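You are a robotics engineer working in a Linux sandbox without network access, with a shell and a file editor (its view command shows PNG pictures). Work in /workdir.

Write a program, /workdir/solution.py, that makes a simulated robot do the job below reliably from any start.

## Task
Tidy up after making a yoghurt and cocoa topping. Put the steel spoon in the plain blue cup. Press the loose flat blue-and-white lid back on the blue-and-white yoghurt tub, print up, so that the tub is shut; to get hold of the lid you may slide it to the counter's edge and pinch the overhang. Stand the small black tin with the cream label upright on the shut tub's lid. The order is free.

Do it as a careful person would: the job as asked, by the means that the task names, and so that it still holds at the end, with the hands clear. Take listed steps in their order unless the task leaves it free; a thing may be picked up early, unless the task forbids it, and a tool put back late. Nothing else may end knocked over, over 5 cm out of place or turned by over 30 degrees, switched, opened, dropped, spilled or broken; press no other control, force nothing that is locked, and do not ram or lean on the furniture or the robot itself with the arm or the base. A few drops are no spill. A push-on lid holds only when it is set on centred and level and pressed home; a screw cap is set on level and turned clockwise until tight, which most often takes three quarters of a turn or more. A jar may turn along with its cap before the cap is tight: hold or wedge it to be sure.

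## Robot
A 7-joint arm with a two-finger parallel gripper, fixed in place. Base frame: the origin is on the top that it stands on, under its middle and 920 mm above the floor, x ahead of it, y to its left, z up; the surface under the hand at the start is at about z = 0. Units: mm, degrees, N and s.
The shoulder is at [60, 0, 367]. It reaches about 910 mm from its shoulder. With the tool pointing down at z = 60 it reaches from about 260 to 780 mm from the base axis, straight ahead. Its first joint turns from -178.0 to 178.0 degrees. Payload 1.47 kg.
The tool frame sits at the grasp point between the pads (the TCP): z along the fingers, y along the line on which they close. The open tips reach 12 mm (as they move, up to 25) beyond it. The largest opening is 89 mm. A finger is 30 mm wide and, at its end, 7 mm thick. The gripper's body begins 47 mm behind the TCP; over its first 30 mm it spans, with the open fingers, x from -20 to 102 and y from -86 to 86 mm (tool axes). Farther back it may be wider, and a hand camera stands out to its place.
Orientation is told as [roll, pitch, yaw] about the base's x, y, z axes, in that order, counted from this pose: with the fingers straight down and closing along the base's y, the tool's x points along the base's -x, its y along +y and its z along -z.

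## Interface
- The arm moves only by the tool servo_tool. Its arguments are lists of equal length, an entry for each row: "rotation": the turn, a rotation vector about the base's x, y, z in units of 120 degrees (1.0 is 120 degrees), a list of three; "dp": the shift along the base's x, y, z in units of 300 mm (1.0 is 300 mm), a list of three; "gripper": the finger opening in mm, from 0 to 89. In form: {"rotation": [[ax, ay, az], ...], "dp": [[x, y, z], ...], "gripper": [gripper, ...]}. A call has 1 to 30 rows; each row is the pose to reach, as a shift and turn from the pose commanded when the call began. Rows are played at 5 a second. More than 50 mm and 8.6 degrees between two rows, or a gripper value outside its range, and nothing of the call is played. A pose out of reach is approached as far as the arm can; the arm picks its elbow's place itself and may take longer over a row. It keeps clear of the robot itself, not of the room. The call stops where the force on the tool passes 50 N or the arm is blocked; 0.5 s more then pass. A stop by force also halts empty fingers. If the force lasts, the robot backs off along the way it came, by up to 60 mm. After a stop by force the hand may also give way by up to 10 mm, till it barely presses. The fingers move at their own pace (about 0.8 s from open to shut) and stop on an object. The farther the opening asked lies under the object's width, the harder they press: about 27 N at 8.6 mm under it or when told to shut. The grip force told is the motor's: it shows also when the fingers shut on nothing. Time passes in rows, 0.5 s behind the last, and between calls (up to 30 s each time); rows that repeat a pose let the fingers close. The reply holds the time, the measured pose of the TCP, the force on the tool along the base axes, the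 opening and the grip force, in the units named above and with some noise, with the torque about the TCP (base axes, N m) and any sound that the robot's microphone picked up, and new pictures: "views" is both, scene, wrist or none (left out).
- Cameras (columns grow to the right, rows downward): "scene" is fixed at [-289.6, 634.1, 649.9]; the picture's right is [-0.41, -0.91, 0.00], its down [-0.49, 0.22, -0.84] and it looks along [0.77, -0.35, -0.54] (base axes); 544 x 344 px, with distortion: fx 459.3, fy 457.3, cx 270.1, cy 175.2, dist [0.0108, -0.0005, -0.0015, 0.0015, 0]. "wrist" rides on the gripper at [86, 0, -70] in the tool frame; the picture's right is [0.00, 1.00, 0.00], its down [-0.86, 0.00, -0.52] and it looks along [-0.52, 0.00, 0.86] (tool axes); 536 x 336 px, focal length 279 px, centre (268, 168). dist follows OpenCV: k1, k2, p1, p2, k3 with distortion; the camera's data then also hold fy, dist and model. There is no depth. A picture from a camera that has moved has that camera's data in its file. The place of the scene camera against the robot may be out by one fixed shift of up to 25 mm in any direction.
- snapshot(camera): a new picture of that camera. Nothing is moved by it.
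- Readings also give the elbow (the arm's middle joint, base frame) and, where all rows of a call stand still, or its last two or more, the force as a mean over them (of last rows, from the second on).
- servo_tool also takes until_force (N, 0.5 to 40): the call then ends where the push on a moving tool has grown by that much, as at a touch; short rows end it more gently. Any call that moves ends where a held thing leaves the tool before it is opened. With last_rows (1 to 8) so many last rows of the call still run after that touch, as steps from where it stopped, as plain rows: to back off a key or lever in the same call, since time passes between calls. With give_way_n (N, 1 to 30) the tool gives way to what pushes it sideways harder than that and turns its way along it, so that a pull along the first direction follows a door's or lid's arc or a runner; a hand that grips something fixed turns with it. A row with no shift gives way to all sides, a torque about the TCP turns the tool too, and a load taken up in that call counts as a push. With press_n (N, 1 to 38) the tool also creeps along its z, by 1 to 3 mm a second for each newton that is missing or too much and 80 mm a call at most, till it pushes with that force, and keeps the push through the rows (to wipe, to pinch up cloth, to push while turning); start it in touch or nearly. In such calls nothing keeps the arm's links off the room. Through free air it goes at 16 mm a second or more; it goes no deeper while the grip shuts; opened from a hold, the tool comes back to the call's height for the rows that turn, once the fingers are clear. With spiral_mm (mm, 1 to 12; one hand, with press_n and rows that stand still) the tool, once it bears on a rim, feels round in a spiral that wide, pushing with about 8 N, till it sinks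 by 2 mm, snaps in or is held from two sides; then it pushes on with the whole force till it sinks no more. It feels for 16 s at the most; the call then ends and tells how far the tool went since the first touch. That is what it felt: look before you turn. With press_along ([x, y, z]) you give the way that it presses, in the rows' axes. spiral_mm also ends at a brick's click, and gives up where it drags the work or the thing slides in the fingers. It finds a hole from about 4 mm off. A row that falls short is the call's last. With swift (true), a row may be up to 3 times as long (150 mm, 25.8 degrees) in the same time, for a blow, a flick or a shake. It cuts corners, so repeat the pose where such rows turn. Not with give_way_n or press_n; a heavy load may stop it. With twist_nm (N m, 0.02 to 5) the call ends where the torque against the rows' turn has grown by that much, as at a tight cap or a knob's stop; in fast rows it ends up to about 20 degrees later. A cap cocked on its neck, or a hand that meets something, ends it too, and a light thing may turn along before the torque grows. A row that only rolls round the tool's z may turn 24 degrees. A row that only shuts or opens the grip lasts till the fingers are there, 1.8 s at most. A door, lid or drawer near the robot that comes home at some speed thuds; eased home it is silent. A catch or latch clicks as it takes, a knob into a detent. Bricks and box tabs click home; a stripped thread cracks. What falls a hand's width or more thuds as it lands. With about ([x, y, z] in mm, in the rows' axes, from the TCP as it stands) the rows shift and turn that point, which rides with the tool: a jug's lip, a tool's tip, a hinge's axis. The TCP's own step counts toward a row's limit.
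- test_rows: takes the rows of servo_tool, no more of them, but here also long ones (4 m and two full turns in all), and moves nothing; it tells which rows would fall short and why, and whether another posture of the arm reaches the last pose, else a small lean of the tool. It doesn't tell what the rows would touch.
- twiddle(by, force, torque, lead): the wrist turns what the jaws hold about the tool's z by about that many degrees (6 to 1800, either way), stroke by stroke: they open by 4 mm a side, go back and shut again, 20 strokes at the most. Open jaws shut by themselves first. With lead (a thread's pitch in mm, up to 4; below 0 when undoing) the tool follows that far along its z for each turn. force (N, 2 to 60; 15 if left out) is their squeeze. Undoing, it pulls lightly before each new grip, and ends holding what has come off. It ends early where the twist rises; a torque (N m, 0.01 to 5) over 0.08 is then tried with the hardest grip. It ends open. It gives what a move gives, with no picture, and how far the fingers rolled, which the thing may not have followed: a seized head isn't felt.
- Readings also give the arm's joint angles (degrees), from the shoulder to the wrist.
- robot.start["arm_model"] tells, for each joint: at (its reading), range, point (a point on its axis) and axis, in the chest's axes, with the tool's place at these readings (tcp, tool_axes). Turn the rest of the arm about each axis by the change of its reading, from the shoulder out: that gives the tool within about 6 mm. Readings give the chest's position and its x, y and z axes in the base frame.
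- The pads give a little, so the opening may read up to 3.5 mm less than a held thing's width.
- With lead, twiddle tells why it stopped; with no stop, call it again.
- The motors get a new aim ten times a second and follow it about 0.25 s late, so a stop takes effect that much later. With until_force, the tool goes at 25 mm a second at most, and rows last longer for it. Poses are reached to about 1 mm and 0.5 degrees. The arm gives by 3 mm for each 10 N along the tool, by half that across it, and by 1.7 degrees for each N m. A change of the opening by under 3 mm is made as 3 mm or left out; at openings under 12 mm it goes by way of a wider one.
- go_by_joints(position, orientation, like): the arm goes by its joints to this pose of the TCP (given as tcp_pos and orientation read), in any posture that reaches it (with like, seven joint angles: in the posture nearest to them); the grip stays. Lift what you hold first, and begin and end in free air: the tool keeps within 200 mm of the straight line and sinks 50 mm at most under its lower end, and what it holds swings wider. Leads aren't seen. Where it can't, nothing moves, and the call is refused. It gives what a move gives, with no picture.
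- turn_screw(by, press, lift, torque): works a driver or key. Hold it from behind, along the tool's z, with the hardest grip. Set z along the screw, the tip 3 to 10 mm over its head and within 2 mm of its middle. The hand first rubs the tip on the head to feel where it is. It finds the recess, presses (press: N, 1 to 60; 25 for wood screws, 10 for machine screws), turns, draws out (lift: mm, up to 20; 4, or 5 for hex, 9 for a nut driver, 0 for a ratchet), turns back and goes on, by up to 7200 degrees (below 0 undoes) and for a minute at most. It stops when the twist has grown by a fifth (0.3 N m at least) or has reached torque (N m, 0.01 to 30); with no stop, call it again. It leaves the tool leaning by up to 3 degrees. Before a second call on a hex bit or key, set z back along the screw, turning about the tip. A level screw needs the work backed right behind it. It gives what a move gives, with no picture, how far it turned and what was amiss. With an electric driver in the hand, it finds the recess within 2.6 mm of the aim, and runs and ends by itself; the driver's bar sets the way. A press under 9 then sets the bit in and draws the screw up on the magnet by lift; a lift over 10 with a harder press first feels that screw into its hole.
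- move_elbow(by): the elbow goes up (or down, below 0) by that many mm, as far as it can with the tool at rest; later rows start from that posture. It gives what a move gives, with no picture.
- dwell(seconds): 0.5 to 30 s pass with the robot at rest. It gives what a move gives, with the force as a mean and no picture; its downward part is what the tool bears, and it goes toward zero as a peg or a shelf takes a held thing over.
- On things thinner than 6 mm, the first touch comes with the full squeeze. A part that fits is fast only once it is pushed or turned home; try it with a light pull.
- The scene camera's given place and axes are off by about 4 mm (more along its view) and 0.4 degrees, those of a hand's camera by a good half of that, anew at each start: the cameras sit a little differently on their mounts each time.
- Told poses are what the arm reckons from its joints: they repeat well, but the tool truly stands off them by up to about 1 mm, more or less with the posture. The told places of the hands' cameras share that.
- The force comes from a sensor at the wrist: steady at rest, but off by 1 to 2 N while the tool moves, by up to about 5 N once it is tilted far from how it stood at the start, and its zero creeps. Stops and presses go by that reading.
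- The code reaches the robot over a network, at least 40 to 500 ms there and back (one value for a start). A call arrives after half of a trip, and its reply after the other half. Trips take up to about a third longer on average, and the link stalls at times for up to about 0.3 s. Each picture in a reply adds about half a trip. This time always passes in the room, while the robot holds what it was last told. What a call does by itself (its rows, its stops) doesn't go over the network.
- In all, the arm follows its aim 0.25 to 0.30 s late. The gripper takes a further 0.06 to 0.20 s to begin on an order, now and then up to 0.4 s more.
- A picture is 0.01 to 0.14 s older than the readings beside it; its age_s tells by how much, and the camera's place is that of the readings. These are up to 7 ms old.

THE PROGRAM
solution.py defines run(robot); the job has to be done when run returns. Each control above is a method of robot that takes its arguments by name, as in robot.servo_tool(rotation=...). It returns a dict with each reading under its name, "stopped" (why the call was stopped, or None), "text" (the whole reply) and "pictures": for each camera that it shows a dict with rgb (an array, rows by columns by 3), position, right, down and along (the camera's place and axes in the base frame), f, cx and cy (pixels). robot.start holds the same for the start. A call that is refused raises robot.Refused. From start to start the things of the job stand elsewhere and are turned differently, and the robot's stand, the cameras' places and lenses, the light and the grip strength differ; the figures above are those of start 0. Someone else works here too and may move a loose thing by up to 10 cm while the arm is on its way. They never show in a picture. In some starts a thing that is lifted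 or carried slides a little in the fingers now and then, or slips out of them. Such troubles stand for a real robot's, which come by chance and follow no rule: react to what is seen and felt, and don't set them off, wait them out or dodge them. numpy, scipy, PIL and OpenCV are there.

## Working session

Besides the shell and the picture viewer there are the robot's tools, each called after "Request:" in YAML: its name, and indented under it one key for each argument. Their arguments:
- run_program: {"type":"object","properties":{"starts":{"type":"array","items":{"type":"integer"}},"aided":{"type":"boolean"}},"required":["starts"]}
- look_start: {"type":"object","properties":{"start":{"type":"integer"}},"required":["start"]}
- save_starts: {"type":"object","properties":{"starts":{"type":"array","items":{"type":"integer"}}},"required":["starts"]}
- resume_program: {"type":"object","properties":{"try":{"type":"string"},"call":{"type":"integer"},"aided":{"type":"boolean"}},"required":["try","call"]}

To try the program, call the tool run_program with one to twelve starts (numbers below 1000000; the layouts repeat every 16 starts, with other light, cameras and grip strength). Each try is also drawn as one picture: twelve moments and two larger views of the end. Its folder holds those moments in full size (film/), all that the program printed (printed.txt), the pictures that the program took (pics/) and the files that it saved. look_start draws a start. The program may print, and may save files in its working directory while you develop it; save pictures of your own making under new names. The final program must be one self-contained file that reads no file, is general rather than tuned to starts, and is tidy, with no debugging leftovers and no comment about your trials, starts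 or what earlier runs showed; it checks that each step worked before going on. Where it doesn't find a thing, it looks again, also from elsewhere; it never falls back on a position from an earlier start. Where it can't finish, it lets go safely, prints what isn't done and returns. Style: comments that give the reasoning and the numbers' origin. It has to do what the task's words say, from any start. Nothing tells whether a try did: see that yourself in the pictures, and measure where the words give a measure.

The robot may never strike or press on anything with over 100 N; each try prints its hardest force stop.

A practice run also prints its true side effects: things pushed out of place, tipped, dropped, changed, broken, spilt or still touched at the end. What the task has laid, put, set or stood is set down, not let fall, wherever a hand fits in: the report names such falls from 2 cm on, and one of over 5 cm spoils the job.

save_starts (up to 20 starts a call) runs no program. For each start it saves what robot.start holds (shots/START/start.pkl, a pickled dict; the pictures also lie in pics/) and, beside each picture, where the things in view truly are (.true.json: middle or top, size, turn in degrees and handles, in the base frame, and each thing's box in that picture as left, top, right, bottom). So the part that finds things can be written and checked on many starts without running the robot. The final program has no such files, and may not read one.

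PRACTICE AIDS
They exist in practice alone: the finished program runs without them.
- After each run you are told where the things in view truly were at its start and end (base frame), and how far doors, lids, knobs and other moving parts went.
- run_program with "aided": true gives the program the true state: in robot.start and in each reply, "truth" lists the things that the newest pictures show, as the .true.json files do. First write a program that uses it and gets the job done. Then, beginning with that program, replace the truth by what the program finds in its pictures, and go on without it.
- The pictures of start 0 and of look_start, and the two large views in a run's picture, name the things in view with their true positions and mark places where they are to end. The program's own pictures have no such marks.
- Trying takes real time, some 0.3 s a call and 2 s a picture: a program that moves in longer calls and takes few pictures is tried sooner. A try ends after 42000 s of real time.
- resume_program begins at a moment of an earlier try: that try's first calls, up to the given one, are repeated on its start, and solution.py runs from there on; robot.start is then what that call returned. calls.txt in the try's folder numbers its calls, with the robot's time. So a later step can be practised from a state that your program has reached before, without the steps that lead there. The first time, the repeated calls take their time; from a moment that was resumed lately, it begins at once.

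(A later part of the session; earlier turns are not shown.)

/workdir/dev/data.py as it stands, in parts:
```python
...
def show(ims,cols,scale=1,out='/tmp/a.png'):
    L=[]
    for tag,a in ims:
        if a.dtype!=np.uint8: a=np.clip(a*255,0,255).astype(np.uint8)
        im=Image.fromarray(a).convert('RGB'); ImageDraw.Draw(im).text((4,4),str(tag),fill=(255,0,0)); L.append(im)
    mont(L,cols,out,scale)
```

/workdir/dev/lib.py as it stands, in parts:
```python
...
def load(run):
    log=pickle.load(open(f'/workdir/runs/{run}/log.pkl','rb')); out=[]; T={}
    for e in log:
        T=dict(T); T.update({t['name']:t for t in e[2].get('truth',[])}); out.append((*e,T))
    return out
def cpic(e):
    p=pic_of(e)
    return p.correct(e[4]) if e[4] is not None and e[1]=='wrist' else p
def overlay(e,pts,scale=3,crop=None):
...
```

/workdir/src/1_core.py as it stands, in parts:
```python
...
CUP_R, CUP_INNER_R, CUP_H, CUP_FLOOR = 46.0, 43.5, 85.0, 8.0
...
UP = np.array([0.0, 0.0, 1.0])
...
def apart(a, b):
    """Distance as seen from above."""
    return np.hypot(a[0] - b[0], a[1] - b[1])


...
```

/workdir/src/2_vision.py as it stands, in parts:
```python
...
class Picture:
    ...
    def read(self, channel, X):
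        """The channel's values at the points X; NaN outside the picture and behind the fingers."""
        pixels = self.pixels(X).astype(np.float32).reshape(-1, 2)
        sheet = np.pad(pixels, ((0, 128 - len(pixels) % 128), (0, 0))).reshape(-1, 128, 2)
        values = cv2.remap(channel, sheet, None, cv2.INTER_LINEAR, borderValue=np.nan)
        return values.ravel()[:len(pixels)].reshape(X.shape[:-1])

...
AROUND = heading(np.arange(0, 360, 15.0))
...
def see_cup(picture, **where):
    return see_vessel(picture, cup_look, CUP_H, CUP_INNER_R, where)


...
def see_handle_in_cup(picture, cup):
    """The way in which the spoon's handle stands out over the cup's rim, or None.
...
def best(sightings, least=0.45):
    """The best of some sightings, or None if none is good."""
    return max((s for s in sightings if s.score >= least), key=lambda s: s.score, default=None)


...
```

```bash
cd /workdir && cat src/1_core.py src/3_plan.py src/4_routes.py
```

```text
"""Shut the yoghurt tub, stand the cocoa tin on it and put the spoon in the blue cup.

Things are found by fitting their shapes to pictures of the wrist camera. Every step looks, picks
one of many routes by reach and clearance, looks again from close by, acts and checks the result.
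Lengths are in mm, angles in degrees and forces in N, in the base frame unless said otherwise.
"""
import warnings
from collections import namedtuple

import cv2
import numpy as np
from scipy import ndimage
from scipy.optimize import least_squares
from scipy.spatial.transform import Rotation

warnings.simplefilter("ignore", RuntimeWarning)     # NaN stands for "not in view" throughout

# Sizes of the things, as measured on them.
LID_R, LID_H, SKIRT_R, LABEL_R, LABEL_SUNK = 49.0, 9.5, 47.4, 33.3, 2.2
TUB_R, TUB_H, SHUT_H = 45.0, 109.0, 113.0
CUP_R, CUP_INNER_R, CUP_H, CUP_FLOOR = 46.0, 43.5, 85.0, 8.0
TIN_R, CAP_R, CAP_H, KNOB_R, KNOB_H = 35.0, 37.0, 88.0, 13.0, 115.0
SPOON_L, SPOON_H, BOWL_R, BOWL_Z, HANDLE_W, HANDLE_Z = 172.0, 15.0, 19.0, 9.0, 9.0, 6.0

OPEN = 89.0
FINGER_W = 30.0
CAMERA_AT = np.array([86.0, 0.0, -70.0])   # in the tool frame, from the robot's description
CAMERA_LEAN = 31.0                         # its view against the fingers: asin(0.52)
TRAVEL_Z = 310.0    # clears the tallest things (240) although a joint move may sink by 50
UP = np.array([0.0, 0.0, 1.0])


class Trouble(Exception):
    """A step did not go as meant. It may be tried again."""


# ------------------------------------------------------------------------------------ geometry

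def unit(v):
    return v / np.linalg.norm(v)


def heading(az):
    a = np.radians(az)
    return np.stack([np.cos(a), np.sin(a), np.zeros_like(a)], -1)


def azimuth(v):
    return np.degrees(np.arctan2(v[1], v[0]))


def at(p, z):
    """The point at height z over or under p."""
    return np.array([p[0], p[1], z], float)


def apart(a, b):
    """Distance as seen from above."""
    return np.hypot(a[0] - b[0], a[1] - b[1])


def leaning(az, tilt):
    """Tool axes: the fingers lean from straight down towards az, with the camera on that side."""
    s, c = np.sin(np.radians(tilt)), np.cos(np.radians(tilt))
    x, z = c * heading(az) + s * UP, s * heading(az) - c * UP
    return np.column_stack([x, np.cross(z, x), z])


def lying(az, side, dip=0.0):
    """Tool axes: one finger over the other, pointing to az; camera to the left (1) or right (-1)."""
    x, z = heading(az + 90 * side), leaning(az, 90 - dip)[:, 2]
    return np.column_stack([x, np.cross(z, x), z])


def tip_reach(opening):
    """How far the finger tips stand out beyond the TCP: they swing on links as they close."""
    return np.interp(opening, [0, 20, 45, 70, 89], [25.1, 26.4, 24.4, 19.6, 13.2])


def blend(a, b, share):
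    """The pose at this share of the way from pose a to pose b. Works on stacks of poses too."""
    turn = Rotation.from_matrix(b[1] @ np.swapaxes(a[1], -1, -2)).as_rotvec()
    return a[0] + share * (b[0] - a[0]), Rotation.from_rotvec(share * turn).as_matrix() @ a[1]


def angle_between(Ra, Rb):
    return np.degrees(Rotation.from_matrix(Rb @ np.swapaxes(Ra, -1, -2)).magnitude())


# ----------------------------------------------------------------------------------------- arm

class Arm:
    """The robot's calls, in terms of poses (position, tool axes) in the base frame."""
    DOWN = np.diag([-1.0, 1.0, -1.0])   # the tool axes at orientation [0, 0, 0]

    def __init__(self, robot):
        self.robot = robot
        self.note(robot.start)
        self.opening = min(self.width, OPEN)
        self.camera_error = np.zeros(6)

    def note(self, reply):
        self.reply = reply
        self.p = np.array(reply["tcp_pos"], float)
        self.R = Rotation.from_euler("xyz", reply["orientation"], degrees=True).as_matrix() @ self.DOWN
        self.q = np.radians(reply["joint angles"])
        self.width = reply["gripper_width"]
        self.force = np.array(reply["ft_force"], float)

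    def rows(self, poses):
        turns = [Rotation.from_matrix(R @ self.R.T).as_rotvec(degrees=True) for _, R in poses]
        return dict(rotation=[(turn / 120).tolist() for turn in turns],
                    dp=[((p - self.p) / 300).tolist() for p, _ in poses],
                    gripper=[float(self.opening)] * len(poses))

    def play(self, poses, **guards):
        """Plays one row for each pose. True if a guard (until_force) ended it at a touch."""
        for first in range(0, len(poses), 30):
            self.note(self.robot.servo_tool(**self.rows(poses[first:first + 30]), **guards))
            why = self.reply["stopped"]
            if why and "until_force" in guards and "force on the tool changed" in why:
                return True
            if why:
                raise Trouble(why)
            if any(key.startswith("out of reach") for key in self.reply):
                raise Trouble("a pose was out of reach")
        return False

    def move(self, p, R=None, step=18.0):
        """A straight move in rows of `step` mm and 5 degrees on average, eased at both ends.

        Easing makes the middle rows pi/2 times as long, which stays under 50 mm and 8.6 degrees.
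        """
        here = self.p, self.R
        goal = p, self.R if R is None else R
        count = int(max(np.linalg.norm(goal[0] - self.p) / step, angle_between(self.R, goal[1]) / 5)) + 1
        shares = (1 - np.cos(np.pi * np.arange(1, count + 1) / count)) / 2
        self.play([blend(here, goal, share) for share in shares])

    def feel(self, p, force, step=2.0):
        """Goes towards p at an even pace till the tool touches something. True if it did."""
        count = int(np.linalg.norm(p - self.p) / step) + 1
        line = np.linspace(self.p, p, count + 1)[1:]
        return self.play([(point, self.R) for point in line], until_force=force)

    def grip(self, opening):
        self.opening = opening
        self.play([(self.p, self.R)] * 2)

    def weigh(self):
        """The force on the tool, as a mean at rest."""
        self.note(self.robot.dwell(seconds=0.6))
        return np.array(self.reply["mean force"], float)

    def ease(self, unloaded):
        """Gives way, in small steps, to whatever has come to push the tool since it was `unloaded`."""
        for _ in range(7):
            push = self.weigh() - unloaded
            if np.linalg.norm(push) < 0.8:      # the reading wanders by some 0.3 N
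                return
            self.move(self.p + 1.3 * unit(push))
        raise Trouble("the hand does not come free")

    def bear_down(self, force, shift=np.zeros(3), **extras):
        """Presses straight down, and drags along by `shift`. True if something snapped."""
        count = 6 + int(np.linalg.norm(shift) / 1.5)
        rows = self.rows([(self.p + share * shift, self.R) for share in np.linspace(0, 1, count)])
        self.note(self.robot.servo_tool(**rows, press_n=force, press_along=[0, 0, -1], **extras))
        return "snap" in self.reply.get("heard", "")

    def can_follow(self, stops):
        """The robot's own word on whether it reaches these poses one after the other."""
        return "would fall short" not in self.robot.test_rows(**self.rows([(s.p, s.R) for s in stops]))

    def jump(self, p, R, q):
        """Goes by joints to a pose in free air, in the posture q. False if the robot refuses."""
        orientation = Rotation.from_matrix(R @ self.DOWN).as_euler("xyz", degrees=True)
        try:
            self.note(self.robot.go_by_joints(position=p.tolist(), orientation=orientation.tolist(),
                                              like=np.degrees(q).tolist()))
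        except self.robot.Refused:
            return False
        if self.reply["stopped"]:
            raise Trouble(self.reply["stopped"])
        return True

    def picture(self, camera="wrist"):
        """A new picture. In one of the wrist camera the fingers are blanked out."""
        picture = Picture(self.robot.snapshot(camera=camera)["pictures"][camera])
        if camera == "wrist":
            picture.correct(self.camera_error)
            balls = np.array(finger_balls(self.width))
            for finger in (balls[0::2], balls[1::2]):
                hidden = picture.cover(self.p + finger[:, :3] @ self.R.T, finger[:, 3] + 1.5)
                picture.grey[hidden] = picture.blue[hidden] = np.nan
        return picture


class Kinematics:
    """Poses from joint angles and back, for many postures at once, from the robot's arm model."""
    LEVER = 200.0   # mm of position error that weigh as much as a radian

    def __init__(self, start):
        model = start["arm_model"]
        chest, origin = np.array(start["chest axes"], float).T, np.array(start["chest position"])
        self.zero, self.limits = np.radians(model["at"]), np.radians(model["range"])
        self.points = np.array(model["point"]) @ chest.T + origin
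        self.axes = np.array([unit(chest @ axis) for axis in model["axis"]])
        self.tcp = chest @ model["tcp"] + origin
        self.tool = Rotation.from_matrix(chest @ np.array(model["tool_axes"]).T).as_matrix()
        self.cross = np.array([np.cross(np.eye(3), axis) for axis in self.axes])
        self.shoulder = self.points[1]

    def forward(self, q):
        """TCP, tool axes, and a point on each joint's axis with that axis."""
        R, shift = np.tile(np.eye(3), (len(q), 1, 1)), np.zeros((len(q), 3))
        points, axes = np.empty((2, len(q), 7, 3))
        for i, K in enumerate(self.cross):
            points[:, i], axes[:, i] = R @ self.points[i] + shift, R @ self.axes[i]
            turn = (q[:, i] - self.zero[i])[:, None, None]
            R = R @ (np.eye(3) + np.sin(turn) * K + (1 - np.cos(turn)) * (K @ K))
            shift = points[:, i] - R @ self.points[i]
        return R @ self.tcp + shift, R @ self.tool, points, axes

    def solve(self, q, p, R, steps, raise_elbow=0):
        """Damped least squares from q. Gives the angles, the miss in mm and the arm's agility."""
        for step in range(steps):
            tcp, tool, points, axes = self.forward(q)
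            twist = np.cross(tool, R, axis=1).sum(2) / 2
            error = np.hstack([(p - tcp) / self.LEVER, twist])
            J = np.concatenate([np.cross(axes, tcp[:, None] - points) / self.LEVER, axes], 2)
            JJ = J.transpose(0, 2, 1) @ J
            wish = np.zeros_like(q)     # the third joint at zero puts the elbow on top
            wish[:, 2] = -0.5 * q[:, 2] * (step < raise_elbow)
            rest = error - (wish[:, None] @ J)[:, 0]
            change = wish + (J @ np.linalg.solve(JJ + 0.003 * np.eye(6), rest[..., None]))[..., 0]
            change /= np.maximum(1, np.abs(change).max(1, keepdims=True) / 0.4)
            q = np.clip(q + change, *self.limits.T)
        miss = self.LEVER * (np.linalg.norm(error, axis=1) + np.linalg.norm(tool - R, axis=(1, 2)) / 2)
        return q, miss, np.sqrt(np.abs(np.linalg.eigvalsh(JJ)[:, 0]))

    def guesses(self, p):
        """Postures to solve from: elbow up and facing p, with the wrist in its various ways."""
        wrists = np.radians([(j5, j6, j7) for j5, j6 in ((0, 60), (-90, 70), (90, 70), (0, -40))
                             for j7 in (-110, 0, 110)])
        q = np.zeros((len(p), len(wrists), 7))
        q[..., 0] = np.arctan2(p[:, 1] - self.shoulder[1], p[:, 0] - self.shoulder[0])[:, None]
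        q[..., 1], q[..., 3], q[..., 4:] = np.radians(25), np.radians(100), wrists
        return q


# ------------------------------------------------------------------------------------ planning

# A stop of a route. `near` names what the fingers and their load are meant to come close to on
# the way there, and `load` gives balls (x, y, z, radius) round the held thing, in the tool frame.
Stop = namedtuple("Stop", "p R opening near load", defaults=(OPEN, (), ()))
Route = namedtuple("Route", "stops price choice", defaults=((),))
# A plan has the joint angles at its two ends and, if it fetches a thing, the route that puts it down.
Plan = namedtuple("Plan", "cost route first last sequel", defaults=(None,))

# Balls (x, y, z, radius) round the hand in the tool frame, as measured on it: its body, the camera
# with its strut, the box on its back and the wrist with its plug.
BODY = [(0, side * y, z, r) for y, z, r in ((29, -68, 25), (24, -100, 30), (18, -132, 34)) for side in (-1, 0, 1)]
BODY += [(93, 0, -83, 21), (58, 0, -108, 12)] + [(-43, y, z, 18) for y in (-7, 7) for z in (-95, -107)]
BODY += [(0, -42, -163, 13)] + [(0, 0, z, 41) for z in (-170, -205, -240)]


def finger_balls(opening):
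    """Balls round the fingers and their knuckles, which swing out and back as they open."""
    tip, half = tip_reach(opening), opening / 2
    knuckle = [np.interp(opening, [0, 50, OPEN], track) for track in ([43, 63, 74], [-46, -55, -68])]
    balls = [(x, half + 5, tip - back, 7) for x in (-8, 8) for back in (7, 20, 33, 46)]
    balls += [(0, half + 18, tip - 58, 13), (0, *knuckle, 13)]
    return [(x, side * y, z, r) for x, y, z, r in balls for side in (-1, 1)]


def arm_balls(points, axes):
    """Balls round the last joints' housings and the forearm, with their radii."""
    wrist, elbow = points[:, 5], points[:, 3]
    centres = [points[:, 6], wrist + 30 * axes[:, 5], wrist - 30 * axes[:, 5]]
    centres += [wrist + share * (elbow - wrist) for share in (0.2, 0.4, 0.6, 0.8, 1.0)]
    return np.stack(centres, 1), np.array([44, 46, 46, 52, 62, 70, 70, 70.0])


def outside(sideways, above):
    """Distance from a solid, given those from its side and its top; below zero inside it."""
    return np.hypot(np.maximum(sideways, 0), np.maximum(above, 0)) + np.minimum(np.maximum(sideways, above), 0)


class Room:
    """What is known to stand about: the job's things, the counter and other clutter."""

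    def __init__(self):
        self.things = {}     # name -> upright cylinders (centre, radius, top)
        self.edge = None
        self.clutter = None
        self.bumps = []      # poses at which the hand met something unforeseen

    def gaps(self, X):
        """Distance of the points X from each solid, by name."""
        x, y, z = np.moveaxis(X, -1, 0)
        gaps = {name: np.min([outside(np.hypot(x - c[0], y - c[1]) - r, z - top) for c, r, top in parts], 0)
                for name, parts in self.things.items()}
        # The robot's own stand, a plate 100 mm high, and its column up to the shoulder.
        gaps["stand"] = np.minimum(outside(np.maximum(np.abs(x) - 160, np.abs(y - 35) - 190), z - 100),
                                   outside(np.hypot(x - 60, y) - 110, z - 450))
        gaps["counter"] = z if self.edge is None else outside(self.edge.into_aisle(X), z)
        return gaps

    def risk(self, X, radii, exempt=0, near=()):
        """Terms of the cost of a stack of ball sets; the first `exempt` balls may touch `near`."""
        terms = {}
        for name, gap in self.gaps(X).items():
            gap = (gap - radii)[:, exempt * (name in near):].min(1)
            terms[name] = np.where(gap > 1, 30 * np.exp(-np.maximum(gap, 0) / 10), np.inf)
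        if self.clutter is not None:    # it is taken for larger than it is, so a slight overlap may pass
            gap = (self.clutter.gap(X) - radii).min(1)
            terms["clutter"] = np.where(gap > -35, 25 * np.exp(-np.maximum(gap, 0) / 14) + 3 * np.maximum(-gap, 0), np.inf)
        return terms


class Planner:
    """Ranks routes by clearance, by ease of reach and by their own price."""

    def __init__(self, kinematics, room):
        self.kin, self.room = kinematics, room

    @staticmethod
    def sample(routes):
        """Poses of all routes side by side, 35 mm and 12 degrees apart at most, each with its stop."""
        legs = [(np.array([s.p for s in stops]), np.array([s.R for s in stops]), stops[0])
                for stops in zip(*(route.stops for route in routes))]
        samples = [legs[0]]
        for a, b in zip(legs, legs[1:]):
            count = int(max(np.linalg.norm(b[0] - a[0], axis=1).max() / 35, angle_between(a[1], b[1]).max() / 12)) + 1
            samples += [(*blend(a, b, (i + 1) / count), b[2]) for i in range(count)]
        return samples

    def hand_risk(self, p, R, stop):
        free = [*stop.load, *finger_balls(stop.opening)]
        balls = np.array(free + BODY, float)
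        terms = self.room.risk(p[:, None] + balls[:, :3] @ R.transpose(0, 2, 1), balls[:, 3], len(free), stop.near)
        for i, bump in enumerate(self.room.bumps):
            terms[i] = 60.0 * (np.linalg.norm(p - bump.p, axis=1) < 50) * (angle_between(R, bump.R) < 18)
        return terms

    @staticmethod
    def worst(terms_along_the_way):
        return sum(np.max([terms[name] for terms in terms_along_the_way], 0) for name in terms_along_the_way[0])

    def rank(self, routes, q_now, by_joints):
        """The possible routes as plans, best first.

        With by_joints the first stop is reached in any posture; else it is where the arm stands.
        """
        samples = self.sample(routes)
        cost = self.worst([self.hand_risk(*sample) for sample in samples]) + [route.price for route in routes]
        which = np.flatnonzero(np.isfinite(cost))
        if by_joints and len(which):
            which, q = self.postures(which, samples[0], q_now)
        else:
            q = np.tile(q_now, (len(which), 1))
        if not len(which):
            return []
        first, travel = q, np.abs(q - q_now).sum(1) / 4
        terms = []
        for p, R, _ in samples:
            last = q
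            q, miss, agility = self.kin.solve(q, p[which], R[which], 5)
            travel = travel + np.abs(q - last).sum(1) / 2
            margin = np.degrees(np.minimum(q - self.kin.limits[:, 0], self.kin.limits[:, 1] - q).min(1))
            terms.append(self.room.risk(*arm_balls(*self.kin.forward(q)[2:])))
            terms[-1].update(reach=np.where(miss < 2, 0.5 / (agility + 0.01), np.inf), limits=30 * np.exp(-margin / 8))
        total = cost[which] + travel + self.worst(terms)
        return [Plan(total[i], routes[which[i]], first[i], q[i]) for i in np.argsort(total) if np.isfinite(total[i])]

    def postures(self, which, entry, q_now):
        """The distinct elbow-up postures in which the arm reaches the routes' first stops."""
        guesses = self.kin.guesses(entry[0][which])
        which = np.repeat(which, guesses.shape[1])
        q, miss, _ = self.kin.solve(guesses.reshape(-1, 7), entry[0][which], entry[1][which], 26, raise_elbow=20)
        good = (miss < 2) & (np.abs(q[:, 2]) < 0.5)
        which, q = which[good], q[good]
        distinct = np.unique(np.column_stack([which, np.round(q / 0.3)]), axis=0, return_index=True)[1]
        return which[distinct], q[distinct]


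def view_routes(target, height, shoulder):
    """Poses from which the wrist camera, at this height, looks at the target: best straight down."""
    away = azimuth(target - shoulder)
    routes = []
    for slant in (0, 8, 16, 24, 32, 40):
        camera = at(target - heading(away) * np.tan(np.radians(slant)) * (height - target[2]), height)
        tip = Rotation.from_rotvec(heading(away - 90) * np.radians(slant)).as_matrix()
        for yaw in range(-150, 181, 30):
            R = tip @ leaning(away + yaw, CAMERA_LEAN)
            routes.append(Route([Stop(camera - R @ CAMERA_AT, R)], slant / 2 + abs(yaw) / 60))
    return routes


# -------------------------------------------------------------------------------------- routes

OVERHANG_AT = 21.0    # the lid's middle this far inside the edge: it lies safe and juts out by 28
PINCH_DEPTH = 9.0     # a finger is only 7 mm thick for its first 13 mm, and that must clear the rim
LID_DIP = 8.0         # far side down, so that it reaches the rim before the lower finger does
TIN_GRIP = np.array([8.0, 57.0])    # TCP short of the tin's axis, and its height: pads under the cap
SPOON_GRIP = 103.0    # from the bowl's middle: the fingers stay over the cup's rim
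SPOON_OPENING = 30.0


def shapes(name, sighting):
    """A thing as upright cylinders. A cup with a way has the spoon leaning that way in it."""
    p = sighting.p
    if name == "spoon":
        handle = [(p + along * sighting.way, 7.0, SPOON_H) for along in np.arange(25, SPOON_L - BOWL_R, 10.5)]
        return [(p, BOWL_R, SPOON_H)] + handle
    if name == "tin":
        return [(p, CAP_R, p[2] - KNOB_H + CAP_H), (p, KNOB_R, p[2])]
    if name == "cup" and sighting.way is not None:
        return [(p, CUP_R, CUP_H)] + [(p + (CUP_R + out) * sighting.way, 10.0, CUP_H + 15 + 1.5 * out) for out in (0, 12, 24, 36)]
    return [(p, {"lid": LID_R, "tub": TUB_R, "cup": CUP_R}[name], p[2])]


def lid_balls(hold):
    """The pinched lid, which lies about square to the tool's y."""
    return [(*(hold.middle + [41 * c, 0, 41 * s]), 9) for c, s, _ in AROUND[::2]]


def push_stops(lid, az, length, lean):
    """Two finger tips behind the lid push it like a V, which keeps it from running off sideways.

    Leaning over the lid takes the hand's body away from whatever stands behind it.
    """
    way, upright, R, opening = heading(az), leaning(az, 0), leaning(az, -lean), 70.0
    # The pads' front corners run 3 mm over the counter and bear on the lid 35 mm to each side.
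    behind = np.sqrt(LID_R ** 2 - (opening / 2) ** 2) + (LID_H - 3) * np.tan(np.radians(lean))
    start = at(lid - behind * way, 3) - R @ [FINGER_W / 2, 0, tip_reach(opening)]
    load = [(*((at(lid, 5) + 41 * side - start) @ R), 9) for side in AROUND[::2]]
    goal, back = start + length * way, (6 + lean / 4) * way
    low = [(start - 8 * way - 25 * R[:, 2], ()), (start - 8 * way, ()), (goal, load), (goal - back, ()), (goal - back + 25 * UP, ())]
    before, after = ([Stop(at(p - 20 * way, z), upright, opening) for z in (TRAVEL_Z, 135)] for p in (lid, lid + length * way))
    return before + [Stop(p, R, opening, ("lid", "counter"), balls) for p, balls in low] + after[::-1]


MEANT_HOLD = Hold(np.array([0, 0, LID_R - PINCH_DEPTH + tip_reach(LID_H)]), 0.0)


def pinch_stops(lid, az, side, inwards):
    """Down in the aisle, on to the overhang, and soon back over the counter in case the lid slips.

    A lid that lies print down is then rolled over, with the camera passing above the hand.
    """
    way, R = heading(az), lying(az, side)
    grip = at(lid.p, LID_H / 2) - R @ MEANT_HOLD.middle
    before = [Stop(at(grip - back * way, z), R, 40.0, ("lid",))
              for back, z in ((40, TRAVEL_Z), (40, 125), (40, LID_H / 2), (0, LID_H / 2))]
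    lifted = [(0, 22, R), (inwards, 70, R), (inwards, 215, R)]
    if lid.way[2] < 0:
        lifted += [(inwards, 215, leaning(az, 90)), (inwards, 215, lying(az, -side))]
    return before + [Stop(at(grip + ahead * way, z), R, LID_H, ("lid", "counter"), lid_balls(MEANT_HOLD))
                     for ahead, z, R in lifted]


def cover_stops(tub, az, side, hold):
    """The lid comes down dipping and a little too far, so that its far skirt passes the rim, and is
    drawn back a little. The lower finger is then drawn out from under the near side."""
    way, level, dipping = heading(az), lying(az, side), lying(az, side, LID_DIP - hold.droop)
    # At this height the far skirt is 2.5 mm under the rim and the lower finger 2 mm over it.
    low = TUB_H - 2.5 + LID_H / 2 + LID_R * np.sin(np.radians(LID_DIP))
    carried = [Stop(at(tub + ahead * way, z) - R @ hold.middle, R, LID_H, ("lid", "tub"), lid_balls(hold))
               for ahead, z, R in ((-100, 215, level), (0, 185, level), (3.2, low + 20, dipping),
                                   (3.2, low, dipping), (1.5, low, dipping))]
    free = carried[-1].p + 2.0 * UP     # half of the fingers' opening: the lower one stays where it is
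    out = free - 26 * way + 3 * UP
    return carried + [Stop(p, dipping, 14.0, ("lid", "tub")) for p in (free, out, out - 17 * way + 40 * UP, at(out - 32 * way, TRAVEL_Z))]


def press_stops(lid, az, tilt):
    """The lowest edge of the shut finger tips comes down on the lid's middle."""
    R = leaning(az, tilt)
    touch = lid - R @ [-FINGER_W / 2, 0, tip_reach(0)]
    back = heading(az) * tilt
    return [Stop(p, R, 0.0, ("lid", "tub")) for p in (at(touch - 2 * back, TRAVEL_Z), touch + 70 * UP - back, touch + 12 * UP, touch)]


def tin_balls(tilt):
    """The held tin, in the frame of a tool that leans by this much."""
    return [(*(leaning(0, tilt).T @ [TIN_GRIP[0], 0, z - TIN_GRIP[1]]), CAP_R) for z in (28, 60)]


def tin_stops(tin, az, tilt, carry_z):
    """Takes the tin by its body, from the side and above: the knob would only lift its loose cap."""
    R, opening = leaning(az, tilt), 84.0
    grip = at(tin - TIN_GRIP[0] * heading(az), TIN_GRIP[1])
    before = grip - 80 * R[:, 2]
    approach = [Stop(p, R, opening) for p in (at(before - 40 * heading(az), TRAVEL_Z), before + 20 * UP, grip - 50 * R[:, 2])]
    lifted = [Stop(p, R, 2 * TIN_R, ("tin", "counter"), tin_balls(tilt)) for p in (grip + 30 * UP, at(grip - 20 * heading(az), carry_z))]
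    return approach + [Stop(grip, R, opening, ("tin",))] + lifted


def stack_stops(lid, az, tilt, carry_z):
    """Sets the tin down on the lid's middle, and draws the open fingers back along themselves."""
    R, way = leaning(az, tilt), heading(az)
    down = at(lid - TIN_GRIP[0] * way, lid[2] + TIN_GRIP[1])
    carried = [Stop(p, R, 2 * TIN_R, ("tin", "lid", "tub"), tin_balls(tilt))
               for p in (at(down - 60 * way, carry_z), down + 45 * UP, down)]
    away = down - 85 * R[:, 2]
    return carried + [Stop(p, R, OPEN, ("tin",)) for p in (away, at(away - 20 * way, TRAVEL_Z + 30))]


def spoon_stops(spoon, askew, carry_z):
    """Takes the handle from above, with the camera towards its end: tilting then lowers the bowl."""
    R = leaning(azimuth(spoon.way) + askew, 0)
    grip = at(spoon.p + SPOON_GRIP * spoon.way, tip_reach(SPOON_OPENING) + 1)
    approach = [Stop(p, R, SPOON_OPENING, ("spoon", "counter"))
                for p in (at(grip - 10 * spoon.way, TRAVEL_Z), at(grip - 10 * spoon.way, 170), grip + 25 * UP, grip)]
    return approach + [Stop(at(grip, carry_z), R, 4.0, ("spoon", "counter"), SPOON_BALLS)]


BOWL_HELD = np.array([-SPOON_GRIP, 0.0, 18.0])      # in the tool frame; it lay on the counter so
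SPOON_BALLS = [(*BOWL_HELD, BOWL_R)] + [(x, 0, 22, 7) for x in (-70, -45, -20, 25, 45)]


def dip_stops(cup, az, tilt, aside, carry_z):
    """Stops short and aside, where the camera sees the cup past the spoon. Then lowers the bowl to
    the cup's floor, with the handle almost at the rim, where it will lean."""
    R, way = leaning(az, tilt), heading(az)
    down = at(cup - 5 * way, CUP_FLOOR + BOWL_R) - R @ BOWL_HELD
    carried = [Stop(p, R, 4.0, ("spoon", "cup"), SPOON_BALLS)
               for p in (at(down - 130 * way + aside * R[:, 1], carry_z), down + 100 * UP + 5 * way, down + 25 * UP, down)]
    away = down - 45 * R[:, 2]
    return carried + [Stop(p, R, SPOON_OPENING, ("spoon",)) for p in (away, at(away - 30 * way, TRAVEL_Z))]


def routes_for(stops, thing, choices, price=lambda *choice: 0.0):
    return [Route(stops(thing, *choice), price(*choice), choice) for choice in choices]
```

```bash
cd /workdir && cat dev/lib.py dev/sum.py dev/tr.sh dev/trace.py build.sh; ls runs | tail -20; tail -60 runs/048_start38/trace.txt | cut -c1-220
```

```text
import warnings,glob,types,sys,os
warnings.simplefilter('ignore')
for _f in sorted(glob.glob('/workdir/src/[1-9]*.py')): exec(compile(open(_f).read(),_f,'exec'))
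sys.path.insert(0,'/workdir')
from dev.data import *
def pic_of(e,load=()):
    if e[1]!='wrist': return Picture(e[2]['pictures'][e[1]])
    a=Arm.__new__(Arm); a.note(e[3]); a.camera_error=np.zeros(6); a.robot=types.SimpleNamespace(snapshot=lambda camera:e[2]); return a.picture()
def true_place(T,n):
    nm={'lid':'lid','tub':'dairy tub','cup':'bean cup','tin':'cocoa tin','spoon':'cupping spoon'}[n]; t=T[nm]; p=np.array(t['centre'])
    if n=='spoon': p=p+heading(t['yaw'])*(86-BOWL_R)
    return p
SEE=dict(lid=see_lid,tub=see_tub,cup=see_cup,tin=see_tin,spoon=see_spoon)
def load(run):
    log=pickle.load(open(f'/workdir/runs/{run}/log.pkl','rb')); out=[]; T={}
    for e in log:
        T=dict(T); T.update({t['name']:t for t in e[2].get('truth',[])}); out.append((*e,T))
    return out
def cpic(e):
    p=pic_of(e)
    return p.correct(e[4]) if e[4] is not None and e[1]=='wrist' else p
def overlay(e,pts,scale=3,crop=None):
    pic=cpic(e); im=cv2.resize(np.array(e[2]['pictures'][e[1]]['rgb']),None,fx=scale,fy=scale,interpolation=cv2.INTER_CUBIC); allp=[]
    for X,col in pts:
        for u,v in pic.pixels(np.reshape(X,(-1,3))):
            cv2.circle(im,(int((u+.5)*scale),int((v+.5)*scale)),1,col,-1); allp.append((u,v))
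    if crop:
        c=(np.mean(allp,0)*scale).astype(int); im=np.pad(im,((crop,crop),(crop,crop),(0,0)))[c[1]:c[1]+2*crop,c[0]:c[0]+2*crop]
    return im
import sys,glob,re
for d in sorted(glob.glob(f'/workdir/runs/{sys.argv[1]}_start*'),key=lambda d:int(d.split('start')[1])):
    try: L=open(d+'/trace.txt').read().splitlines()
    except: continue
    out=[]; 
    for i,l in enumerate(L):
        m=re.search(r'tcp|t ([\d.]+) \[([^\]]*)\] F \[([^\]]*)\]',l)
        if 'RECOVER' in l: out.append('\n    !'+l.split(':',1)[1][:70]+' @'+next((x.split()[0] for x in L[i::-1] if x[0].isdigit()),'')+'\n   ')
        elif l.startswith('    hold'): out.append(re.sub(r'\s+',' ',l).replace("('true', array(",'/').replace('))','')) if 'ease' not in l and (i+1<len(L) and 'can_follow' not in L[i+1] and 'feel' not in L[i+1] and 'weigh' in L[min(i+3,len(L)-1)]) else None
        elif l.startswith('    foresee'): out.append('f'+l.split(']')[1].split()[0])
        elif l.startswith('    plans'): out.append(l.split('[')[0].split()[-1]+':'+(l.split('[(')[1].split(',')[0] if '[(' in l else '-'))
        elif 'move<ease' in l: out.append('ease')
        elif 'press_lid' in l and m and ('bear_down' in l or 'feel' in l):
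            z=m.group(2).split(',')[2]; f=m.group(3).split(',')[2]; out.append(f'{float(f):.0f}N@{z.strip()}'+('*' if 'snap' in l else '')+('B' if 'blocked' in l else ''))
    ts=[x for l in L for x in re.findall(r' t ([\d.]+) \[',l)]
    print(d.split('/')[-1],'t',ts[-1],' '.join(out))
#!/bin/bash
# tr.sh RUN from-pattern nlines
sed -e 's/ q \[[^]]*\]//; s/<shut_tub//; s/<get_bearings//; s/  */ /g' runs/$1/trace.txt | grep -v "can_follow" | grep -A${3:-30} -m1 -E "$2" | cut -c1-${4:-200}


# ---- practice overlay
import pickle as _pk, time as _tm, traceback as _tb, warnings as _w
_w.simplefilter('ignore')
_NM={'lid':'lid','tub':'dairy tub','cup':'bean cup','tin':'cocoa tin','spoon':'cupping spoon'}
class _Spy:
    def __init__(s,r): s.r=r; s.start=r.start; s.Refused=r.Refused; s.log=[]; s.f=open('trace.txt','w'); s.T={}; s.last=r.start; s.n=0; s.job=None
    def say(s,*a): print(*a,file=s.f); s.f.flush()
    def __getattr__(s,k):
        def call(**kw):
            import sys
            fr=sys._getframe(1); chain=[]
            while fr and fr.f_code.co_name not in('run','_run0'): chain.append(fr.f_code.co_name); fr=fr.f_back
            tag='<'.join(c for c in chain if c not in('_ent','_rec','_sh','attempt','enter','play','picture','<genexpr>','<lambda>'))
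            s.n+=1
            try: r=getattr(s.r,k)(**kw)
            except s.Refused as e: s.say(s.n,tag,k,'REFUSED',str(e)[:150]); raise
            ch=''
            for t in r.get('truth',[]):
                o=s.T.get(t['name']); s.T[t['name']]=t
                if o and 'tilt' in t and t['name'] in (*_NM.values(),'cocoa tin lid','coffee box','recipe block') and (np.abs(np.subtract(o['centre'],t['centre'])).max()>0 or o['tilt']!=t['tilt']): ch+=f" [{t['name']} {np.array(t['centre']).astype(int)} tilt {t['tilt']} yaw {t['yaw']}]"
            if k=='snapshot': s.log.append((f'{s.n} {tag}',kw['camera'],r,s.last,None if s.job is None else s.job.arm.camera_error)); s.say(s.n,tag,'PIC',len(s.log)-1,ch)
            elif k=='test_rows': s.say(s.n,tag,r['text'][:120])
            else:
                s.last=r; ex={a:str(b)[:200] for a,b in r.items() if a not in _KN and not a.startswith('stopped in')}
                s.say(s.n,tag,'t',r['t'],r['tcp_pos'],'F',r['ft_force'],'w',r['gripper_width'],'q',np.round(r['joint angles']).astype(int),(r['stopped'] or '')[:60],ex or '',ch)
            return r
        return call
_KN=['stopped','text','t','tcp_pos','orientation','ft_force','wrist_torque','gripper_width','finger_force','joint angles','elbow',"joints allow a turn about the tool's z of",'chest position','chest axes','truth','pictures','stops so far','mean force']
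_run0=run; _init0=Job.__init__; _rem0=Job.remember; _ent0=Job.enter; _rec0=Job.recover
def _init(s,r): _init0(s,r); r.job=s
def _rem(s,name,x):
    t=s.robot.T.get(_NM[name]); e=''
    if t:
        p=np.array(t['centre'])+(heading(t['yaw'])*(86-BOWL_R) if name=='spoon' else 0); e=(x.p-p)[:2].round(1)
    s.robot.say('    seen',name,x.p.round(1),'%.2f'%x.score,'err',e); return _rem0(s,name,x)
def _ent(s,plans,what):
    if 'look' not in what: s.robot.say('    plans',what,[(round(float(p.cost),1),np.round(p.route.choice,0).tolist()) for p in plans[:4]],np.degrees(plans[0].last).round() if plans else '', 'cam',s.arm.camera_error.round(2))
    return _ent0(s,plans,what)
def _rec(s): s.robot.say('    RECOVER',_tb.format_exc().splitlines()[-1]); return _rec0(s)
_sh0=Job.sight_hold
def _sh(s,pic):
    h=_sh0(s,pic); t=s.robot.T['lid'] if s.robot.T else None
    s.robot.say('    hold',h.middle.round(1),h.droop,'' if not t else ('true',((t['centre']-s.arm.p)@s.arm.R).round(1))); return h
Job.sight_hold=_sh
_fs0=Job.foresee
def _fs(s,routes,**ch):
    p=_fs0(s,routes,**ch); s.robot.say('    foresee',list(ch),round(float(p.cost),1),p.route and np.round(p.route.choice),p.sequel and np.round(p.sequel.choice)); return p
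Job.foresee=_fs
Job.__init__=_init; Job.remember=_rem; Job.enter=_ent; Job.recover=_rec
def run(robot):
    spy=_Spy(robot)
    try:
        _run0(spy)
    finally:
        spy.say('cpu',_tm.process_time()); _pk.dump(spy.log,open('log.pkl','wb'))
#!/bin/bash
cd /workdir; cat src/[1-9]*.py > solution.py; [ "$1" = dev ] && cat dev/trace.py >> solution.py; python -m py_compile solution.py && wc -l solution.py
040_start38
041_start38
042_start38
043_start38
044_start38
045_start38
046_start38
047_start33
047_start37
047_start38
047_start40
047_start41
047_start42
048_start38
048_start41
048_start43
048_start44
048_start45
048_start46
048_start47
    plans the spoon [(53.7, [0, 260]), (55.5, [0, 330]), (59.2, [6, 260]), (61.0, [6, 330])] [ 52.  -7.  -0. 136.  -0.  51. 146.] cam [-0.45  1.12 -3.83  0.11 -0.22  0.14]
109 jump<stow_spoon t 258.4 [315.0, 329.2, 310.0] F [0.4, -0.8, -0.5] w 88.9 q [ 48  -9   4 130   0  59 146]   
110 grip<stow_spoon t 260.7 [314.9, 329.5, 309.8] F [0.2, -0.7, -0.6] w 29.7 q [ 48  -9   4 130   0  59 146]   
111 can_follow<stow_spoon every row is in reach
112 move<visit<stow_spoon t 263.6 [314.7, 329.4, 170.0] F [0.8, -0.3, -0.8] w 29.7 q [ 47   6   5 139   0  35 147]   
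113 glance<stow_spoon PIC 29 
    seen spoon [321.7 422.1   6. ] 1.00 err [-1.  -0.7]
114 move<visit<stow_spoon t 266.5 [314.0, 318.8, 51.4] F [0.1, -0.6, -0.7] w 29.7 q [ 49  25   2 140  -4  15 149]    [cupping spoon [362 340   7] tilt 0 yaw 68.0]
115 feel<stow_spoon t 270.5 [314.0, 319.7, 25.0] F [0.0, -0.7, -0.1] w 29.7 q [ 49  30   2 139  -4  11 149] stopped in row 14: the force on the tool changed by as much    [cupping spoon [380 333   7] tilt 0 yaw 61.0]
116 move<visit<stow_spoon t 271.5 [314.0, 319.6, 26.0] F [0.0, -0.8, -0.5] w 29.7 q [ 49  30   2 139  -4  11 149]   
117 grip<take<stow_spoon t 273.2 [314.0, 319.6, 25.8] F [-0.1, -1.0, -0.3] w 0.0 q [ 49  30   2 139  -4  11 149]   
    RECOVER <run_path>.Trouble: the fingers did not close on the spoon
118 move<leave<recover t 277.2 [299.6, 301.6, 310.5] F [0.0, -0.6, -0.6] w 0.0 q [ 47 -15   4 136   1  60 145]   
119 jump<view<find<tin_on_tub<stand_tin t 280.1 [542.4, 418.5, 316.1] F [0.0, 0.0, -0.5] w 0.0 q [ 45  18   0 106 -31  35  58]   
120 grip<view<find<tin_on_tub<stand_tin t 282.2 [542.1, 418.4, 316.2] F [0.1, -0.5, -0.3] w 88.9 q [ 45  18   0 106 -31  35  58]   
121 view<find<tin_on_tub<stand_tin PIC 30 
    seen cup [453.6 465.3  85. ] 0.80 err [-1.4 -0.7]
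    seen spoon [407.4 391.2   6. ] 0.65 err [-5.1 -0.4]
    seen tin [579.  423.7 115. ] 1.00 err [-1.  -0.3]
122 jump<view<find<stand_tin t 288.6 [412.0, 707.6, 316.8] F [0.5, -0.5, -0.7] w 88.9 q [63 47  0 63  0 40  0]   
123 view<find<stand_tin PIC 31 
    seen lid [429.  740.6 113. ] 1.00 err [-1.  -0.4]
    plans the tin [(44.4, [90.0, 36.0, 235.0]), (45.1, [80.0, 36.0, 235.0]), (45.1, [80.0, 36.0, 235.0]), (45.2, [90.0, 36.0, 280.0])] [ 29.  31.   2.  98.  48.  42. -94.] cam [-0.45  1.12 -3.83  0.11 -0.22  0.14]
124 jump<stand_tin t 299.2 [578.3, 329.4, 309.1] F [0.4, -0.7, -1.1] w 88.9 q [ 22  20   2 102  43  52 -92]   
125 grip<stand_tin t 300.6 [578.5, 329.2, 310.1] F [0.5, -0.9, -0.7] w 84.0 q [ 22  20   2 102  43  52 -92]   
126 can_follow<stand_tin every row is in reach
127 move<visit<stand_tin t 303.8 [578.7, 368.7, 141.1] F [0.5, -0.8, -0.8] w 84.0 q [  22   39    8  101   52   34 -105]   
128 glance<stand_tin PIC 32 
    seen tin [579.2 423.9 115. ] 1.00 err [-0.8 -0.1]
129 move<visit<stand_tin t 306.8 [579.0, 385.6, 98.0] F [0.5, -0.9, -1.0] w 84.0 q [  24   46    8   97   55   30 -108]   
130 glance<stand_tin PIC 33 
    seen tin [579.2 424.  115. ] 1.00 err [-0.8 -0. ]
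131 feel<creep<stand_tin t 311.8 [579.1, 416.7, 56.7] F [0.7, -1.1, -1.1] w 84.0 q [  26   54   10   90   55   28 -107]    [cocoa tin lid [580 425 101] tilt 0 yaw 10.0]
132 grip<take<stand_tin t 313.9 [578.9, 416.6, 56.8] F [0.3, -1.2, -0.8] w 68.9 q [  26   54   10   90   56   27 -107]    [cocoa tin [579 424  43] tilt 0 yaw 10.0] [cocoa tin lid [579 425 100] tilt 0 yaw 10.0]
133 move<visit<stand_tin t 315.2 [578.9, 415.9, 86.4] F [0.4, -1.0, -2.3] w 68.9 q [  26   50    9   92   54   30 -104]    [cocoa tin [579 424  72] tilt 0 yaw 10.0] [cocoa tin lid [579 424 130] tilt 0 yaw 10.0]
134 move<visit<stand_tin t 317.9 [579.8, 396.0, 236.3] F [0.0, -0.7, -1.9] w 68.9 q [ 26  31   5  98  45  41 -92]    [cocoa tin [580 404 222] tilt 0 yaw 10.0] [cocoa tin lid [580 404 280] tilt 0 yaw 10.0]
135 can_follow<carry<stand_tin every row is in reach
136 move<visit<carry<stand_tin t 322.8 [419.2, 673.6, 234.7] F [0.7, -0.9, -2.4] w 68.9 q [ 62  45  -2  80  35  24 -49]    [cocoa tin [421 682 220] tilt 0 yaw 3.0] [cocoa tin lid [421 681 278] tilt 0 yaw 3.0]
137 move<visit<stand_tin t 324.4 [428.1, 732.6, 214.5] F [0.3, -1.0, -2.4] w 68.9 q [ 64  61  -5  56  30  32 -40]    [cocoa tin [430 741 200] tilt 0 yaw 3.0] [cocoa tin lid [430 740 258] tilt 0 yaw 3.0]
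138 feel<stand_tin t 330.3 [427.5, 732.5, 169.7] F [0.6, -0.1, -1.2] w 68.9 q [ 64  65  -3  56  30  28 -42] stopped in row 25: the force on the tool changed by as much    [cocoa tin [429 741 155] tilt 0 yaw 3.0] [cocoa t
    seen tin [429.  740.6 228. ] 1.00 err [-0.  -0.4]
139 grip<let_go<stand_tin t 332.1 [427.5, 732.5, 169.7] F [0.5, -0.7, -1.1] w 88.9 q [ 64  65  -3  56  30  28 -42]   
140 move<leave<let_go<stand_tin t 334.2 [420.6, 683.3, 238.8] F [0.3, -0.8, -1.2] w 88.9 q [ 62  46  -2  77  32  26 -45]   
141 move<leave<let_go<stand_tin t 336.2 [418.5, 663.1, 340.1] F [0.6, -0.7, -1.0] w 88.9 q [ 62  36  -4  78  27  35 -41]   
142 jump<view<find<tin_on_tub<stand_tin t 338.2 [412.1, 707.3, 373.8] F [0.5, -0.7, -1.1] w 88.9 q [63 46  1 54 -1 49  0]   
143 view<find<tin_on_tub<stand_tin PIC 34 
    seen tin [428.  740.6 228. ] 1.00 err [-1.  -0.4]
144 jump<view<find<spoon_in_cup<stow_spoon t 343.8 [429.2, 436.4, 315.7] F [0.7, -0.3, -0.9] w 88.9 q [ 52   4  -3 128   0  18   0]   
145 view<find<spoon_in_cup<stow_spoon PIC 35 
    seen spoon [410.4 390.3   6. ] 0.97 err [-2.1 -1.3]
    seen cup [454.1 465.5  85. ] 0.89 err [-0.9 -0.5]
    seen cup [454.1 465.5  85. ] 0.89 err [-0.9 -0.5]
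146 jump<view<find<spoon_in_cup<look_over t 347.4 [429.3, 436.9, 315.6] F [0.3, -0.6, -0.8] w 88.9 q [ 52   4  -3 128   0  18   0]   
147 view<find<spoon_in_cup<look_over PIC 36 
    seen cup [453.4 465.6  85. ] 0.66 err [-1.6 -0.4]
    seen cup [453.4 465.6  85. ] 0.66 err [-1.6 -0.4]
148 jump<view<find<tin_on_tub<look_over t 352.7 [411.2, 707.2, 373.5] F [0.6, -0.4, -0.9] w 88.9 q [63 46  1 55  0 48  0]   
149 view<find<tin_on_tub<look_over PIC 37 
    seen tin [427.9 740.7 228. ] 1.00 err [-1.1 -0.3]
cpu 97.651957839
```

```bash
cd /workdir && cat > /tmp/s.py <<'E'
exec(open('/workdir/dev/lib.py').read())
L=load('048_start38')
ims=[]
for i in (35,36):
    e=L[i]; pic=cpic(e); cup=best(see_cup(pic)); w=see_handle_in_cup(pic,cup.p); print(cup,w)
    pts=[(cup.p+CUP_R*AROUND,(255,0,0))]
    if w is not None:
        out=np.arange(4,31,2)[:,None]; pts.append((cup.p+(CUP_R+out)*w+1.5*out*UP,(0,255,0)))
    ims.append((e[0],overlay(e,pts,2)))
show(ims,1,1)
E
python /tmp/s.py
```

```text
Sighting(score=np.float64(0.889223178699846), p=array([454.10218096, 465.50632473,  85.        ]), way=None) [-0.39073113 -0.92050485  0.        ]
Sighting(score=np.float64(0.659493607070611), p=array([453.37748324, 465.62588692,  85.        ]), way=None) [-0.37460659 -0.92718385  0.        ]
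```

View /tmp/a.png

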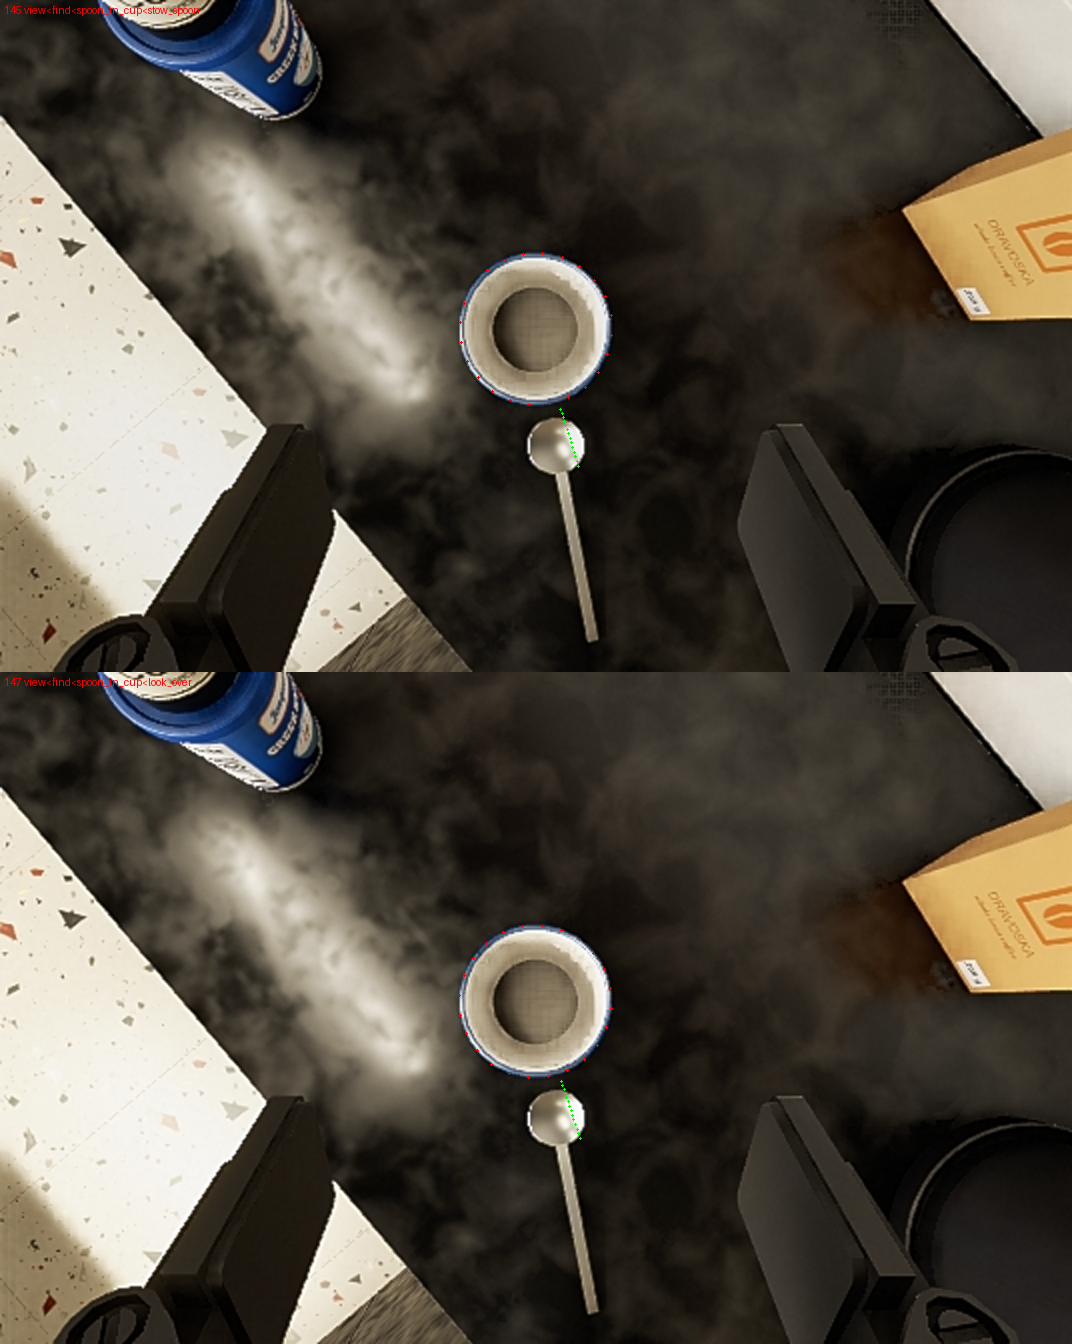

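```bash
cd /workdir && cat > /tmp/s.py <<'E'
exec(open('/workdir/dev/lib.py').read())
import re
ims=[]
runs=sorted(os.path.basename(os.path.dirname(f)) for f in glob.glob('/workdir/runs/*/log.pkl'))
print(len(runs))
data=[]
for r in runs:
    try: L=load(r)
    except Exception as ex: print(r,ex); continue
    for i,e in enumerate(L):
        if e[1]!='wrist' or 'spoon_in_cup' not in e[0] or 'survey' in e[0]: continue
        T=e[5]
        if 'bean cup' not in T or 'cupping spoon' not in T: continue
        pic=cpic(e); cup=best(see_cup(pic),0.3)
        if cup is None or apart(cup.p,T['bean cup']['centre'])>6: print(r,i,'no cup'); continue
        inside=T['cupping spoon']['centre'][2]>30
        data.append((r,i,e[:5],cup,inside))
        if inside and 'look_over' not in e[0]: ims.append((f'{r} {i}',overlay(e,[(cup.p,(255,0,0))],2,crop=130)))
pickle.dump(data,open('/workdir/dev/incup.pkl','wb'))
print(len(data),sum(d[4] for d in data)); print(np.sort([d[3].score for d in data]).round(2))
show(ims[-24:],6,1)
E
python /tmp/s.py
```

```text
66
031_start33 list index out of range
66 37
[0.66 0.73 0.75 0.75 0.75 0.77 0.78 0.78 0.79 0.81 0.83 0.84 0.84 0.84
 0.84 0.84 0.85 0.85 0.86 0.86 0.86 0.87 0.87 0.88 0.88 0.88 0.88 0.88
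 0.89 0.89 0.89 0.89 0.9  0.9  0.9  0.91 0.91 0.91 0.92 0.92 0.92 0.92
 0.92 0.92 0.93 0.93 0.93 0.94 0.94 0.94 0.94 0.94 0.94 0.95 0.95 0.95
 0.95 0.96 0.96 0.96 0.96 0.96 0.97 0.97 0.98 0.98]
```

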